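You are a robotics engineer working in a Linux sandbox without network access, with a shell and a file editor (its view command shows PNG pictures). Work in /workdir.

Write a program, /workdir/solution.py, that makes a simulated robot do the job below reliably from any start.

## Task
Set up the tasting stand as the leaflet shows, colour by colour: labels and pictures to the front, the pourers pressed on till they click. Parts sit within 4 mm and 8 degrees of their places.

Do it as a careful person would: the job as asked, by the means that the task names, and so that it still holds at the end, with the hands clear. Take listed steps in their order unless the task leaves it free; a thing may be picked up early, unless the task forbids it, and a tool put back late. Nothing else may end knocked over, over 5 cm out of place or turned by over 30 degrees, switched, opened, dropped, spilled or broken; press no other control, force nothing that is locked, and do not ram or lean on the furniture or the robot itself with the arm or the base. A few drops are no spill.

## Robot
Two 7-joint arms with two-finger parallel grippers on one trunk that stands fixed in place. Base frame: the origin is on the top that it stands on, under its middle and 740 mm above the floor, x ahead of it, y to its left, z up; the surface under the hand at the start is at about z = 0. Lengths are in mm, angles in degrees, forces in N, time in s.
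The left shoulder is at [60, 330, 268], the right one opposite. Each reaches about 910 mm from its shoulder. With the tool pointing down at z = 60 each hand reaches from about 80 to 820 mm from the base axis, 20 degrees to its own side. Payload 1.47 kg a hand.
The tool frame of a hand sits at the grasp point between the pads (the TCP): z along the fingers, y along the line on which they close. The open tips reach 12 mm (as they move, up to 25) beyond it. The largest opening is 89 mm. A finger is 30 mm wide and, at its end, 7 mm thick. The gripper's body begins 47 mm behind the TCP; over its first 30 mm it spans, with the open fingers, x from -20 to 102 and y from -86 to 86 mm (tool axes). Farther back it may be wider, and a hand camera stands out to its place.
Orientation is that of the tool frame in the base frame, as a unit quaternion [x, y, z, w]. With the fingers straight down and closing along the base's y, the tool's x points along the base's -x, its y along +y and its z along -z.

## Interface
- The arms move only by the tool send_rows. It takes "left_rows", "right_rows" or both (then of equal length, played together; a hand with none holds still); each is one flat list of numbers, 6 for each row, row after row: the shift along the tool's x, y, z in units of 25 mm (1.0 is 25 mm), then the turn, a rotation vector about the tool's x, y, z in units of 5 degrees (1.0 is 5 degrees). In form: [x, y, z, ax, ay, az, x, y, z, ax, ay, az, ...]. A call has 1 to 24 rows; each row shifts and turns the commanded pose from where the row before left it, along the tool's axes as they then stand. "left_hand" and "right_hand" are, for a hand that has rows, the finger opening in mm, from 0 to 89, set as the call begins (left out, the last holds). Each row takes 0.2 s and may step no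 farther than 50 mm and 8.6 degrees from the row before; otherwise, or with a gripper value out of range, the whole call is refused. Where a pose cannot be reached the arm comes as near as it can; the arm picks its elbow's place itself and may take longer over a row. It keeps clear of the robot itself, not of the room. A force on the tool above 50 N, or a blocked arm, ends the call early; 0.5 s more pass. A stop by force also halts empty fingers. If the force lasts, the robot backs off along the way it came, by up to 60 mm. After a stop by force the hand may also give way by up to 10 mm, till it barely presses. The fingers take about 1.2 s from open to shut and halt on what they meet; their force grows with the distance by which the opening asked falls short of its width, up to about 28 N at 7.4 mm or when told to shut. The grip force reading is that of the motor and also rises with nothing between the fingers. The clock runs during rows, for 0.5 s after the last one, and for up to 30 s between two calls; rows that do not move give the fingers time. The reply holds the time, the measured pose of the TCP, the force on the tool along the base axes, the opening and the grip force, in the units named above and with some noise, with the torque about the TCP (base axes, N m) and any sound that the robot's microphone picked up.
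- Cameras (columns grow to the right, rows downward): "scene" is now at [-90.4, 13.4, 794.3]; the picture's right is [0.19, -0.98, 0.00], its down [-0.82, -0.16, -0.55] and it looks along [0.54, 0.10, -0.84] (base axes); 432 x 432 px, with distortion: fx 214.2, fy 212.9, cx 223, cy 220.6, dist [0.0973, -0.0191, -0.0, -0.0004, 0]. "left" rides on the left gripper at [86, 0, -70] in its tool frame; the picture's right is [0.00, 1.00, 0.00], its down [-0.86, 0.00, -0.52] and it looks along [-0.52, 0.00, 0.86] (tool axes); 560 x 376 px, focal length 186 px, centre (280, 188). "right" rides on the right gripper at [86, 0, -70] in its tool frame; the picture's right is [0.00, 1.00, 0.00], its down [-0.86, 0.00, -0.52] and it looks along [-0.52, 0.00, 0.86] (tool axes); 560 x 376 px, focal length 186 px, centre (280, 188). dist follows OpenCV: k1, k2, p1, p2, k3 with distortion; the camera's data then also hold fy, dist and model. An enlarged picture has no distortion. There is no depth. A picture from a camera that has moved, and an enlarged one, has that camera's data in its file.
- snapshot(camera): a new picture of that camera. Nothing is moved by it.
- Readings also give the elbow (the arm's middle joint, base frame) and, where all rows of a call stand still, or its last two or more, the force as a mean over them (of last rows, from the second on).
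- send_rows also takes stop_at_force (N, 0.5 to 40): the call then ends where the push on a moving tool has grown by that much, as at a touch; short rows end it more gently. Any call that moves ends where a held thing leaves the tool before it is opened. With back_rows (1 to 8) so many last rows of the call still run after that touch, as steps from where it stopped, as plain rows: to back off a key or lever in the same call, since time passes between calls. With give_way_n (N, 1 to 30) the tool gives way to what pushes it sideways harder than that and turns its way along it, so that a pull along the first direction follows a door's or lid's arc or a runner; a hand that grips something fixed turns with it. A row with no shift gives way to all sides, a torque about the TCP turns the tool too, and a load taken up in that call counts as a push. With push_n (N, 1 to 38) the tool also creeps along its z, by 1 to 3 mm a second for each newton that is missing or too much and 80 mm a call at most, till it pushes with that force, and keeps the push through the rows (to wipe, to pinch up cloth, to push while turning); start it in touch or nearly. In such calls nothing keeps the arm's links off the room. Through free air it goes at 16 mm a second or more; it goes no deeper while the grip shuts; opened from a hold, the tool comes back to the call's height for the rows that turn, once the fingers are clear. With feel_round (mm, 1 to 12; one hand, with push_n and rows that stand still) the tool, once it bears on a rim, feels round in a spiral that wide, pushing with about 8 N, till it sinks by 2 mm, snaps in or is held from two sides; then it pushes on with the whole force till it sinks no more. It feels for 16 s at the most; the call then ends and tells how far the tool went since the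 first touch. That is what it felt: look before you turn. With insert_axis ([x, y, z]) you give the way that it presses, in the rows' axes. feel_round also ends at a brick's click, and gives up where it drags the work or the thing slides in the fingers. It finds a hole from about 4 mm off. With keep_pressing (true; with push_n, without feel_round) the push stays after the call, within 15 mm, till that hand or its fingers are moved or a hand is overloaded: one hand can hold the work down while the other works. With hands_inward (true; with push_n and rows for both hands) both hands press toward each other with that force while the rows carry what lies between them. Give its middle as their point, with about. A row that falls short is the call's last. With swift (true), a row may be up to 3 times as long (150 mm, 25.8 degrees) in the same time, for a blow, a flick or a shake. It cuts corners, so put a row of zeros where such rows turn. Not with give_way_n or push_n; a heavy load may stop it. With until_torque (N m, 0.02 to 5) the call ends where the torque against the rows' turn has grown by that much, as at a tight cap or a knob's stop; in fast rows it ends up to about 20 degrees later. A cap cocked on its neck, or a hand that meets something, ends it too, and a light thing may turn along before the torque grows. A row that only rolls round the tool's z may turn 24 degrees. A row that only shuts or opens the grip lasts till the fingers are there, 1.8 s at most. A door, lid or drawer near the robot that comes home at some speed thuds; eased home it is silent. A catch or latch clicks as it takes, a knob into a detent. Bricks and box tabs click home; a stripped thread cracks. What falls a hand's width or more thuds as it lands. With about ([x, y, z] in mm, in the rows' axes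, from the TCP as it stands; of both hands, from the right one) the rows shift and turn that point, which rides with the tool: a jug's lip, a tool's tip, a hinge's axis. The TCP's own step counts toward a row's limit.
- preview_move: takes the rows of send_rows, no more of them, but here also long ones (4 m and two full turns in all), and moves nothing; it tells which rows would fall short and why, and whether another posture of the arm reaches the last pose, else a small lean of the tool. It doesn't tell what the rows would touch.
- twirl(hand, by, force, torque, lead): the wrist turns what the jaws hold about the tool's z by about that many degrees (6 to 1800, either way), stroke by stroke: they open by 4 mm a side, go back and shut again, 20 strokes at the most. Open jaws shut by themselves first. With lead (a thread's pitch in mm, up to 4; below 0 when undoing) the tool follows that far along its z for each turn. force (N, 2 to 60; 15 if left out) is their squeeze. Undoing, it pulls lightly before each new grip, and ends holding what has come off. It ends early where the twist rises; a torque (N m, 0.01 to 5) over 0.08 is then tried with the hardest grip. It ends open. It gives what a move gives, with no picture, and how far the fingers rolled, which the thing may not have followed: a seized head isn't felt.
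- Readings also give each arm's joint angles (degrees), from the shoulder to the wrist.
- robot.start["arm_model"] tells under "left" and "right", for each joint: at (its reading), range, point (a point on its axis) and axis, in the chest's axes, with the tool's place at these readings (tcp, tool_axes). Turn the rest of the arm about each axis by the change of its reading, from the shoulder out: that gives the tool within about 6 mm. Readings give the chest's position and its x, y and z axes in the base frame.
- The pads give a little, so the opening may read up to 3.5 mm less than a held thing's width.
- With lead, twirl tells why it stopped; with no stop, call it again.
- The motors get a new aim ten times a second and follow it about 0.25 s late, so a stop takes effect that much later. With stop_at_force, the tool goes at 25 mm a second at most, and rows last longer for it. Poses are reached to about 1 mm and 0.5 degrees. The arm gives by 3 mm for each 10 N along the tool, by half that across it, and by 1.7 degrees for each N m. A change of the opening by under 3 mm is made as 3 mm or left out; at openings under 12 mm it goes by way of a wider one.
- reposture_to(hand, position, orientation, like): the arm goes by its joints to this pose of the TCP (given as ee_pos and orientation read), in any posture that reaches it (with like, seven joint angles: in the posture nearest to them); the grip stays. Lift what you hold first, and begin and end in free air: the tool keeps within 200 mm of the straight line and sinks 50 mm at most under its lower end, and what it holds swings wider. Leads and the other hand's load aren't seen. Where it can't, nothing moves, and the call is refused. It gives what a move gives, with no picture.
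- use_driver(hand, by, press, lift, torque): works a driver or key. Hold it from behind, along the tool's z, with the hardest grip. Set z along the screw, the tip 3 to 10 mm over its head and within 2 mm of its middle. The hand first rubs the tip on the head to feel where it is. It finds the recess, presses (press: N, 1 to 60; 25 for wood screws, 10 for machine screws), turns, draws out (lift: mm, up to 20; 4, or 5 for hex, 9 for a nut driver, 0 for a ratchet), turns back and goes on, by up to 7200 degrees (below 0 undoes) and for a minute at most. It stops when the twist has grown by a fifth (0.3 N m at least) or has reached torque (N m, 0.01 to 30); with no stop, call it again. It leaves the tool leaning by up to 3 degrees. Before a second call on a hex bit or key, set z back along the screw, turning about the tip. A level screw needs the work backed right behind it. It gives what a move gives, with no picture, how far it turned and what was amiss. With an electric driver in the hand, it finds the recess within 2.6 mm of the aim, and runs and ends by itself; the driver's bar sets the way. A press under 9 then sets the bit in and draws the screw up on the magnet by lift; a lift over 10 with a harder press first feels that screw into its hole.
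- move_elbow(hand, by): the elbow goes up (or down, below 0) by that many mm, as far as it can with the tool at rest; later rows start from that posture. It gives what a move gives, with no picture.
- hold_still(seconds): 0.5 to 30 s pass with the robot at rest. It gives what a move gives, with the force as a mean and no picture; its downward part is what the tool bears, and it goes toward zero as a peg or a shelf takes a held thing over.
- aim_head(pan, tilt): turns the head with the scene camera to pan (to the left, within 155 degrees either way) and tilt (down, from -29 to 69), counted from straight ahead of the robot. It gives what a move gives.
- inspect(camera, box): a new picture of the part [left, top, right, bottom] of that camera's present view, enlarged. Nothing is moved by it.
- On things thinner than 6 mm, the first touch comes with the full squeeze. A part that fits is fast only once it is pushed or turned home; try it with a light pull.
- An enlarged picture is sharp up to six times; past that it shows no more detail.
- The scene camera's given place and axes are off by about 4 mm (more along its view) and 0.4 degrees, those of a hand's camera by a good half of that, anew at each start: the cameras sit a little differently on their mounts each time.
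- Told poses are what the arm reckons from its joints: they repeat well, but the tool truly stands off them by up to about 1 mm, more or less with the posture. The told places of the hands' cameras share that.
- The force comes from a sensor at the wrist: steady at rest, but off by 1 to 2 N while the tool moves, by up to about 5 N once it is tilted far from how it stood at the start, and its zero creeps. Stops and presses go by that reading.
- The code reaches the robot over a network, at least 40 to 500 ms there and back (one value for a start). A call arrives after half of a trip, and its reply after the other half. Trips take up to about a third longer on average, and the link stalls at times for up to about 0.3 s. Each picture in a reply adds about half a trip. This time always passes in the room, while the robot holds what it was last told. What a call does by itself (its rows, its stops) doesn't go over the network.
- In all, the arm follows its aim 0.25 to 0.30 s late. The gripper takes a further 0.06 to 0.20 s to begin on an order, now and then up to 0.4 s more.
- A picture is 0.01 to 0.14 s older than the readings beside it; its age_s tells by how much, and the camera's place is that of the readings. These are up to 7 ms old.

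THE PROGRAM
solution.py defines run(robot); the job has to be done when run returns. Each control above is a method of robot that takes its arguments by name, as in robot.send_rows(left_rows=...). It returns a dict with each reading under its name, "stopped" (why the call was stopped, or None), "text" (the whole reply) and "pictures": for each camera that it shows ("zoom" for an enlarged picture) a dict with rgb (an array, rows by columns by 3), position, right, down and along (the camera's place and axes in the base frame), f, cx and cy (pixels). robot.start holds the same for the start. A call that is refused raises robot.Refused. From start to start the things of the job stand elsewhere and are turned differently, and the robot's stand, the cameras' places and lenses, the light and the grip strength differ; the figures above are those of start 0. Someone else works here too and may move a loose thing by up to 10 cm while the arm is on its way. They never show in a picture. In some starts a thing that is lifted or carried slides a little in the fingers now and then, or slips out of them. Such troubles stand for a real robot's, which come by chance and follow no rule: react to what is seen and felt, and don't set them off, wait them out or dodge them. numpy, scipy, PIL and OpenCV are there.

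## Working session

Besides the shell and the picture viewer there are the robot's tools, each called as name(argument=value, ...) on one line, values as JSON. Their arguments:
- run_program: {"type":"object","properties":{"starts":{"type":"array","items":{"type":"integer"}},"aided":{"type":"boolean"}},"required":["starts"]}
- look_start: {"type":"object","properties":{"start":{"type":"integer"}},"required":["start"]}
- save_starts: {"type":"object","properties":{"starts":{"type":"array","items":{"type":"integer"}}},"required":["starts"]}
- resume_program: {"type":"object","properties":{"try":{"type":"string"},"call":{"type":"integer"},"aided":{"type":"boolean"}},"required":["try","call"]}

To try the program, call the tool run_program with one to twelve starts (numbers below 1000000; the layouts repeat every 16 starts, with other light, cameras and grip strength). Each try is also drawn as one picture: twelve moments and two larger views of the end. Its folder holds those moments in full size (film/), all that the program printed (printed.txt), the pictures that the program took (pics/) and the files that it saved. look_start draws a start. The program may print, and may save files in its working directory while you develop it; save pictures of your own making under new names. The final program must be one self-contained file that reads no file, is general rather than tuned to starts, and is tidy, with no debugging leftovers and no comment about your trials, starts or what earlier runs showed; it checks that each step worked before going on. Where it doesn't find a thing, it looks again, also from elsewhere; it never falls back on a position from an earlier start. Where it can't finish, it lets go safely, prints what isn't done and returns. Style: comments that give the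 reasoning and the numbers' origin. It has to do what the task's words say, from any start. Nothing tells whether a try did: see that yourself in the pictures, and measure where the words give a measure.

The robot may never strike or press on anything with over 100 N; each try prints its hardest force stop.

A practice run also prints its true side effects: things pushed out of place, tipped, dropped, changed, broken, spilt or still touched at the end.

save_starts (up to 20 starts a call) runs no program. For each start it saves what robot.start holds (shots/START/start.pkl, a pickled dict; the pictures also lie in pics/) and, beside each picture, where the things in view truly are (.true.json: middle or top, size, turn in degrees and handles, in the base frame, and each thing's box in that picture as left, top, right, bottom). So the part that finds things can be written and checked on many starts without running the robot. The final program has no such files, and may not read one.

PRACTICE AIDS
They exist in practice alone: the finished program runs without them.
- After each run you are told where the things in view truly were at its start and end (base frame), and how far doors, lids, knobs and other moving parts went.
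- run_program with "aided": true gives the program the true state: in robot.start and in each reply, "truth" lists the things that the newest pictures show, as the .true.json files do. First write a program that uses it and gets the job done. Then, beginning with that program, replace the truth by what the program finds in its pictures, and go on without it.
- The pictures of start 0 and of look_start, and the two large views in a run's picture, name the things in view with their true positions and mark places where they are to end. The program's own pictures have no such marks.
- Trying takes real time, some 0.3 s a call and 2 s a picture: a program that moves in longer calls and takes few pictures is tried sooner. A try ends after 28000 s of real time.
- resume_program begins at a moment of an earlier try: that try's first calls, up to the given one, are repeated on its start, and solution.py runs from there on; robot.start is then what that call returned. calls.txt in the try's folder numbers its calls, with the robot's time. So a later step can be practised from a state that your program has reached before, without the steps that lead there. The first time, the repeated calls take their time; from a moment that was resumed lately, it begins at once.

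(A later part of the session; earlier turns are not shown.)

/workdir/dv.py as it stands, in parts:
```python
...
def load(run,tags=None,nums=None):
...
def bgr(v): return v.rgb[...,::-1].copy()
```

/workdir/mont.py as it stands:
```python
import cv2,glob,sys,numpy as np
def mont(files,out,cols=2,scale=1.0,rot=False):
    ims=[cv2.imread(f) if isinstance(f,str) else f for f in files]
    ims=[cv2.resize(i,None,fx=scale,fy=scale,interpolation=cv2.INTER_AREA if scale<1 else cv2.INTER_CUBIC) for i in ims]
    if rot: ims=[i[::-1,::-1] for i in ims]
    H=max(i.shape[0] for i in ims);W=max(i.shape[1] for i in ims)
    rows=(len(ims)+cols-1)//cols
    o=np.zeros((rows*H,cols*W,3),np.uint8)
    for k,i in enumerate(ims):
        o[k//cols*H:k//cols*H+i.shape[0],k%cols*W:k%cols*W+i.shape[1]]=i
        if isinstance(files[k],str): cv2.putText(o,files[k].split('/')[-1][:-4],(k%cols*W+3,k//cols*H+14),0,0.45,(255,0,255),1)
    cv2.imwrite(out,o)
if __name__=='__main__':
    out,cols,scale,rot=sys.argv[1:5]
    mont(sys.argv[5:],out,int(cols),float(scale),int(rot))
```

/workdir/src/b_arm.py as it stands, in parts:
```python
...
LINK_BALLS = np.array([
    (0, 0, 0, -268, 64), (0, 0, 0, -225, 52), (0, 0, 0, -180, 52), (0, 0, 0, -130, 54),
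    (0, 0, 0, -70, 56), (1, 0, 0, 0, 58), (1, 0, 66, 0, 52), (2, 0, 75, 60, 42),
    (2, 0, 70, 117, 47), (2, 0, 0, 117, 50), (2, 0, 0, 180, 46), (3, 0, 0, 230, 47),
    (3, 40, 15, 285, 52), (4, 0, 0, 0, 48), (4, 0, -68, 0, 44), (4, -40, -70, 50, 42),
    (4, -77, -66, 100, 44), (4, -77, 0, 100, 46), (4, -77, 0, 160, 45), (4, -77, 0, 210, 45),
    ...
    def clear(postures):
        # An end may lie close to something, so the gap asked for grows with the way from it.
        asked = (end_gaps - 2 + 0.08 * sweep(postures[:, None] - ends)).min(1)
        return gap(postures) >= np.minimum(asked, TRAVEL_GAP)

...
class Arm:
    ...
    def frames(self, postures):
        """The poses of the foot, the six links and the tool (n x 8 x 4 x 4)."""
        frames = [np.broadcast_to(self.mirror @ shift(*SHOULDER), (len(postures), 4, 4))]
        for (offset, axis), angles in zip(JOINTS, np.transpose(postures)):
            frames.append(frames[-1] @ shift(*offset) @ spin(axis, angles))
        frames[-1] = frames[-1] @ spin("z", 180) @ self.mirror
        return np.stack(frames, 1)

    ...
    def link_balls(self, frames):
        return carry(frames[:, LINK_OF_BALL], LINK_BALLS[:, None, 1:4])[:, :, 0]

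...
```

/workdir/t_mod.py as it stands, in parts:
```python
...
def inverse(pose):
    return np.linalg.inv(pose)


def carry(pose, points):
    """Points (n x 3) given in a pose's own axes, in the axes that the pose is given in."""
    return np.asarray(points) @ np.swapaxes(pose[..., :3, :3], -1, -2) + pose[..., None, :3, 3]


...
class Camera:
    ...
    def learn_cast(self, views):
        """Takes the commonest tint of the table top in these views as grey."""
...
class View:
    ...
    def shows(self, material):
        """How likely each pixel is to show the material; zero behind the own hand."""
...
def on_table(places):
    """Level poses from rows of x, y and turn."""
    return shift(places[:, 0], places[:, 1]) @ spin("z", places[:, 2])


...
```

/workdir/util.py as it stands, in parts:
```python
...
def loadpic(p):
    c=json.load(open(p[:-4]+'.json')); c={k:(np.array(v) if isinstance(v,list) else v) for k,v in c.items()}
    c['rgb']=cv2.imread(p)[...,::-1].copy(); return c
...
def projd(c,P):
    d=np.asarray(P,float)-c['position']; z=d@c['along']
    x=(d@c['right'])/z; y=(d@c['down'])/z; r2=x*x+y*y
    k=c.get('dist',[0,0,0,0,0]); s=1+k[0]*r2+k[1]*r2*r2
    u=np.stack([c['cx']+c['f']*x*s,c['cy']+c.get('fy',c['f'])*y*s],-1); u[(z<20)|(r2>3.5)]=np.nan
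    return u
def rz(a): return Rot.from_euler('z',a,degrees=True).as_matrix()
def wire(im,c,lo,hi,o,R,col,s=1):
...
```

View /workdir/v/m.png

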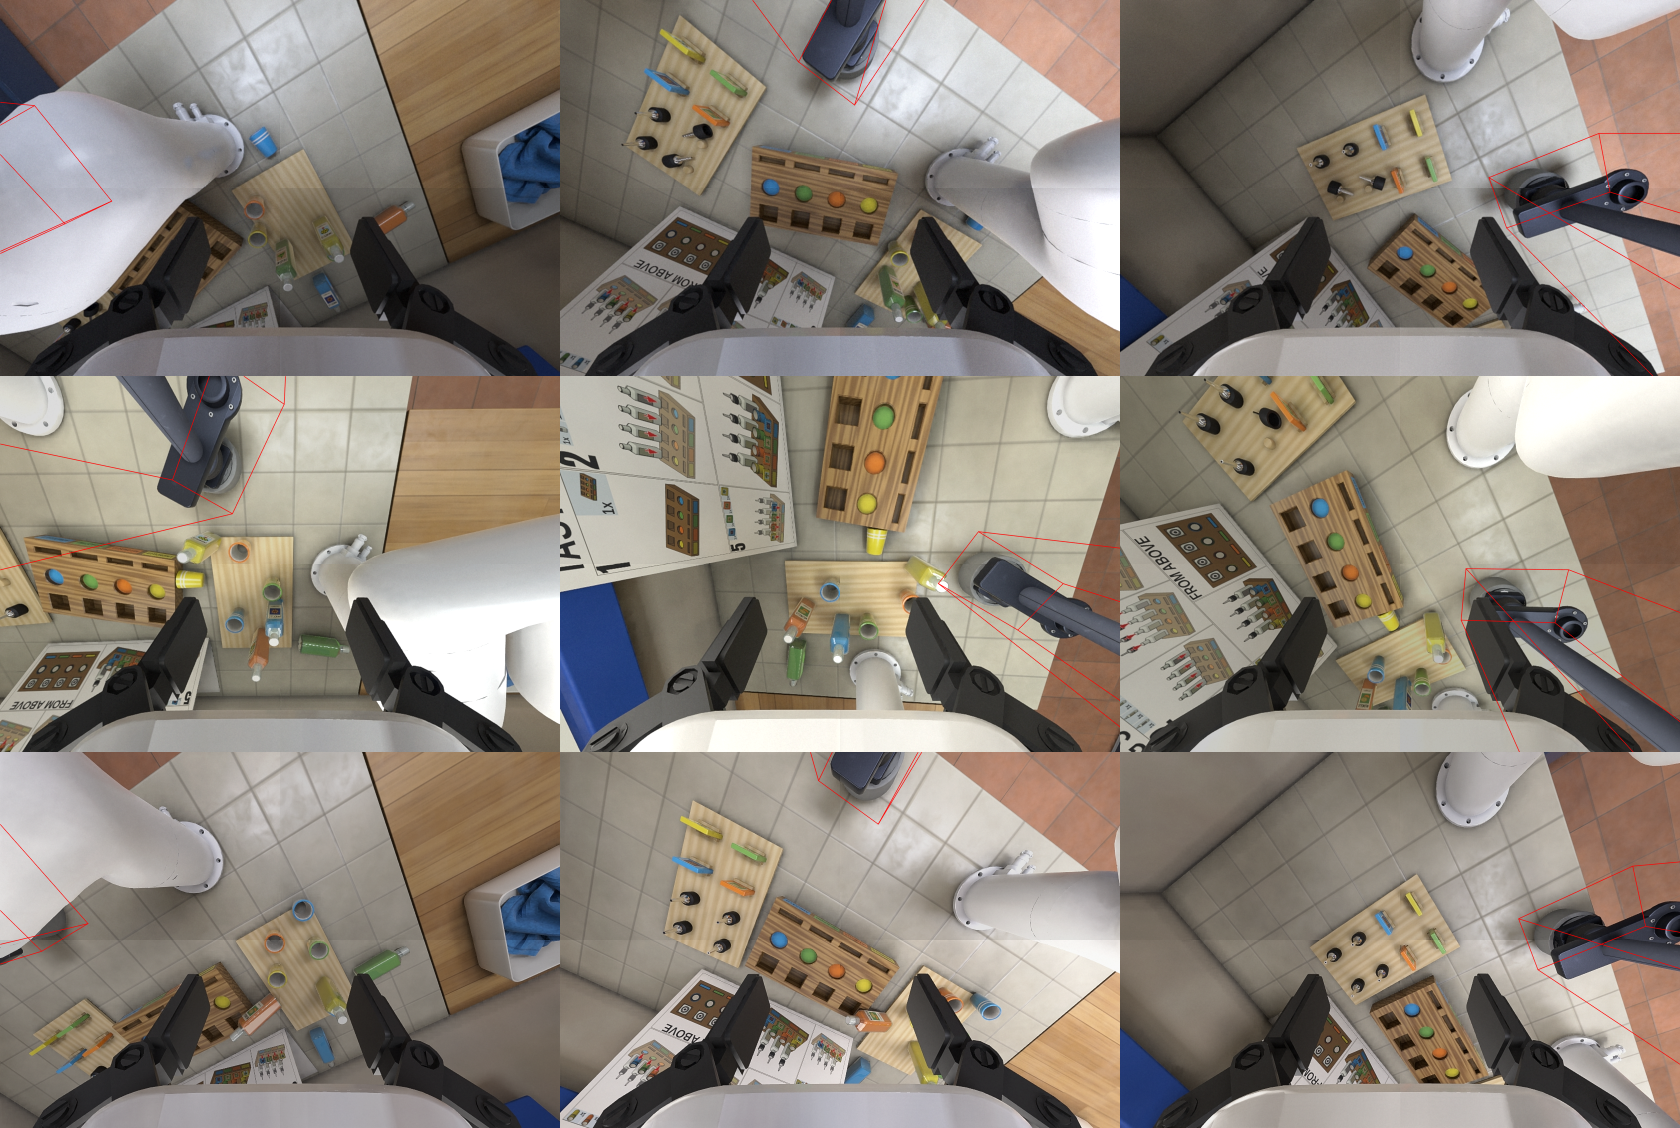

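```bash
cd /workdir && sed -n 12,28p runs/012_start15/log.txt | cut -c1-170; python3 - <<'E'
from dv import *
V=load('012_start6',['room']); a=V[1].arm
room=on_table(np.array([[696.9,-430.2,5.2]]))[0]
B=carry(inverse(room),a.link_balls(a.frames([[-7,-60,15,148,14,52,-39]]))[0])
for b,l in zip(B,LINK_BALLS):
    if l[0] in(0,3,4): print(l,b.round(0))
E
python3 - <<'E'
import sys; sys.path.insert(0,'/workdir')
import os; os.chdir('/workdir')
from util import *
from mont import mont
ims=[]
for s,(x,y,a) in {6:(696.9,-430.2,5.2),15:(739.5,-471.9,2),9:(590.7,-626.2,-11.5),5:(712.4,-524.7,-1.5)}.items():
    c=loadpic(f'shots/{s}/pics/000_scene.png'); k=1.9 if s!=5 else 5; im=cv2.resize(c['rgb'][...,::-1],None,fx=k,fy=k,interpolation=cv2.INTER_CUBIC)
    wire(im,c,(-800,0,-1),(0,1200,0),np.array([x,y,0]),rz(a),(0,255,255),k)
    wire(im,c,(-1500,0,-740),(-890,125,800),np.array([x,y,0]),rz(a),(0,0,255),k)
    wire(im,c,(-275,1150,380),(0,2000,1000),np.array([x,y,0]),rz(a),(0,255,0),k)
    if s==5:
        u=(projd(c,np.array([[0,-100,300.]]))[0]*k).astype(int); im=im[max(0,u[1]-410):u[1]+410,max(0,u[0]-410):u[0]+410]
    ims.append(im)
mont(ims,'v/m.png',2,0.9)
E
```

```text
14 20.2 reposture_to left [228.9, 420.5, 312.2] F [0.3, -0.1, -0.3] w 88.8 0.0 [-9, -52, -3, 142, -12, 98, 141] dq 1 
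view 6 survey
20 23.3 reposture_to left [340.2, 183.3, 304.0] F [0.4, -0.1, 0.2] w 88.8 0.0 [19, -43, 16, 144, -7, 67, 66] dq 1 
view 7 survey
26 28.5 reposture_to left [239.6, 102.3, 312.4] F [0.3, -0.2, -0.5] w 88.8 0.1 [27, -37, 10, 136, 19, 85, -116] dq 0 
view 8 survey
32 30.9 reposture_to left [228.2, -39.1, 312.3] F [0.0, 0.1, -0.1] w 88.8 0.1 [43, -17, 15, 121, 14, 74, -77] dq 1 
33 32.1 reposture_to left [266.1, -175.1, 310.3] F [0.3, 0.0, -0.5] w 88.8 0.1 [44, 4, 21, 103, 10, 62, -58] dq 6 
view 9 survey
39 34.3 reposture_to left [293.4, -208.8, 270.4] F [0.2, -0.2, -0.4] w 88.8 0.1 [50, 15, 15, 95, 6, 61, -38] dq 1 
40 36.9 reposture_to left [372.1, -201.3, 296.9] F [0.5, -0.1, 0.2] w 88.8 0.1 [80, 26, -20, 76, -8, 75, 50] dq 3 
41 38.5 reposture_to left [414.6, -213.6, 303.6] F [0.3, -0.3, -0.1] w 88.8 0.0 [75, 40, -21, 53, -8, 87, 92] dq 1 
view 10 survey
47 52.0 reposture_to left [431.7, -138.3, 128.8] F [0.3, -0.3, -0.4] w 88.8 0.1 [66, 52, -18, 56, 1, 93, 97] dq 1 
48 54.1 reposture_to left [416.1, 263.9, 284.0] F [0.2, -0.2, -0.3] w 88.8 0.1 [28, -3, -8, 110, -13, 97, 72] dq 4 
49 57.0 reposture_to left [431.0, 395.6, 718.3] F [0.1, -0.3, 0.3] w 88.8 0.0 [-10, -8, 0, 48, 0, 105, 90] dq 0 
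50 61.4 reposture_to right [264.8, -178.7, 111.7] F [0.1, 0.6, -0.1] w 88.8 0.1 [14, -25, 8, 161, 27, 57, 95] dq 2 
[   0.    0.    0. -268.   64.] [-625.  158.    0.]
[   0.    0.    0. -225.   52.] [-625.  158.   43.]
[   0.    0.    0. -180.   52.] [-625.  158.   88.]
[   0.    0.    0. -130.   54.] [-625.  158.  138.]
[  0.   0.   0. -70.  56.] [-625.  158.  198.]
[  3.   0.   0. 230.  47.] [-820.  200.  383.]
[  3.  40.  15. 285.  52.] [-844.  230.  441.]
[ 4.  0.  0.  0. 48.] [-846.  219.  458.]
[  4.   0. -68.   0.  44.] [-851.  153.  474.]
[  4. -40. -70.  50.  42.] [-801.  156.  514.]
[  4. -77. -66. 100.  44.] [-751.  165.  550.]
[  4. -77.   0. 100.  46.] [-746.  229.  535.]
[  4. -77.   0. 160.  45.] [-686.  224.  537.]
[  4. -77.   0. 210.  45.] [-636.  221.  537.]
```

View /workdir/v/m.png

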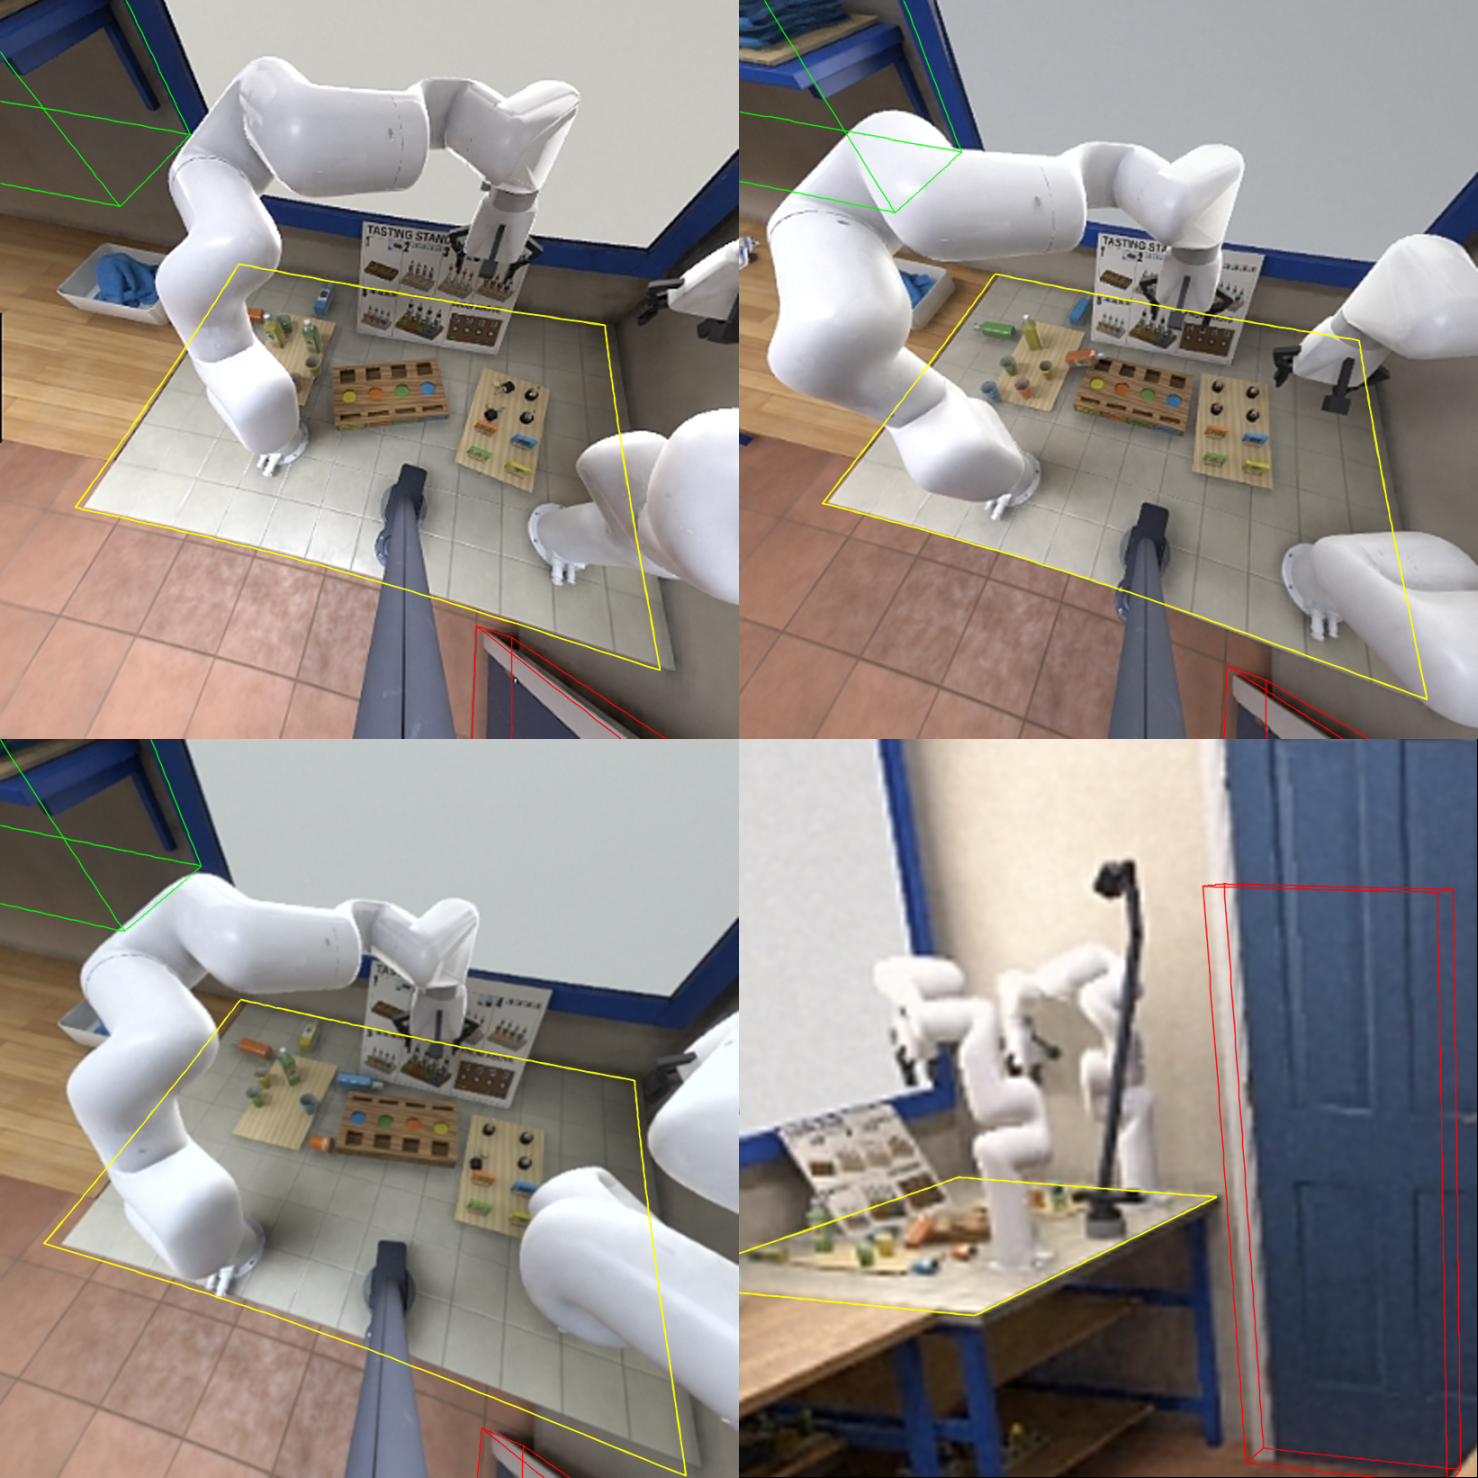

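```bash
cd /workdir && cat >> dv.py <<'E'
RUNS={2:'011_start2',**{s:f'012_start{s}' for s in (0,3,5,6,9,10,15)}}
def recast(V):
    for side in('left','right'):
        W=[v for v in V if v.side==side]
        if W:
            W[0].camera.learn_cast([v for v in W if v.tag in('survey','room','stand')] or W)
            for v in W: v.maps.clear()
PAL={'yellow':(0,255,255),'orange':(0,100,255),'green':(0,255,0),'blue':(255,160,0),'oak':(30,60,110),'pine':(150,190,210),'grey':(128,128,128),'navy':(160,0,0)}
def classes(v):
    im=sum(v.shows(k)[...,None]*np.array(c) for k,c in PAL.items()); b=v.shows('black')[...,None]
    return (im*(1-0.6*b)+0.6*b*np.array([255,0,255])).astype(np.uint8)
E
python3 - <<'E'
from dv import *
ims=[]
for s,n in((2,[5,9]),(6,[5]),(9,[7]),(10,[7]),(0,[5])):
  V=load(RUNS[s],['room','survey']); recast(V)
  print(s,[v.camera.cast.round(2) for v in V[:2]])
  for v in V:
    if v.number in n: ims+=[cv2.resize(i,(420,282),interpolation=cv2.INTER_AREA) for i in(bgr(v),classes(v))]
for s,t in((9,'orange bottle'),(15,'yellow bottle'),(5,'orange bottle'),(6,'pourer'),(3,'tile'),(10,'yellow cup')):
  V=load(RUNS[s],['room','survey',t]); recast(V); v=V[-1]; ims+=[cv2.resize(i,(420,282),interpolation=cv2.INTER_AREA) for i in(bgr(v),classes(v))]
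mont(ims,'v/m.png',4,1)
E
```

```text
2 [array([ 0.06, -0.08], dtype=float32), array([ 0.06, -0.03], dtype=float32)]
6 [array([ 0.03, -0.06], dtype=float32), array([ 0.08, -0.1 ], dtype=float32)]
9 [array([ 0.06, -0.11], dtype=float32), array([ 0.06, -0.11], dtype=float32)]
10 [array([ 0.04, -0.13], dtype=float32), array([ 0.13, -0.15], dtype=float32)]
0 [array([ 0.03, -0.1 ], dtype=float32), array([ 0.07, -0.12], dtype=float32)]
```

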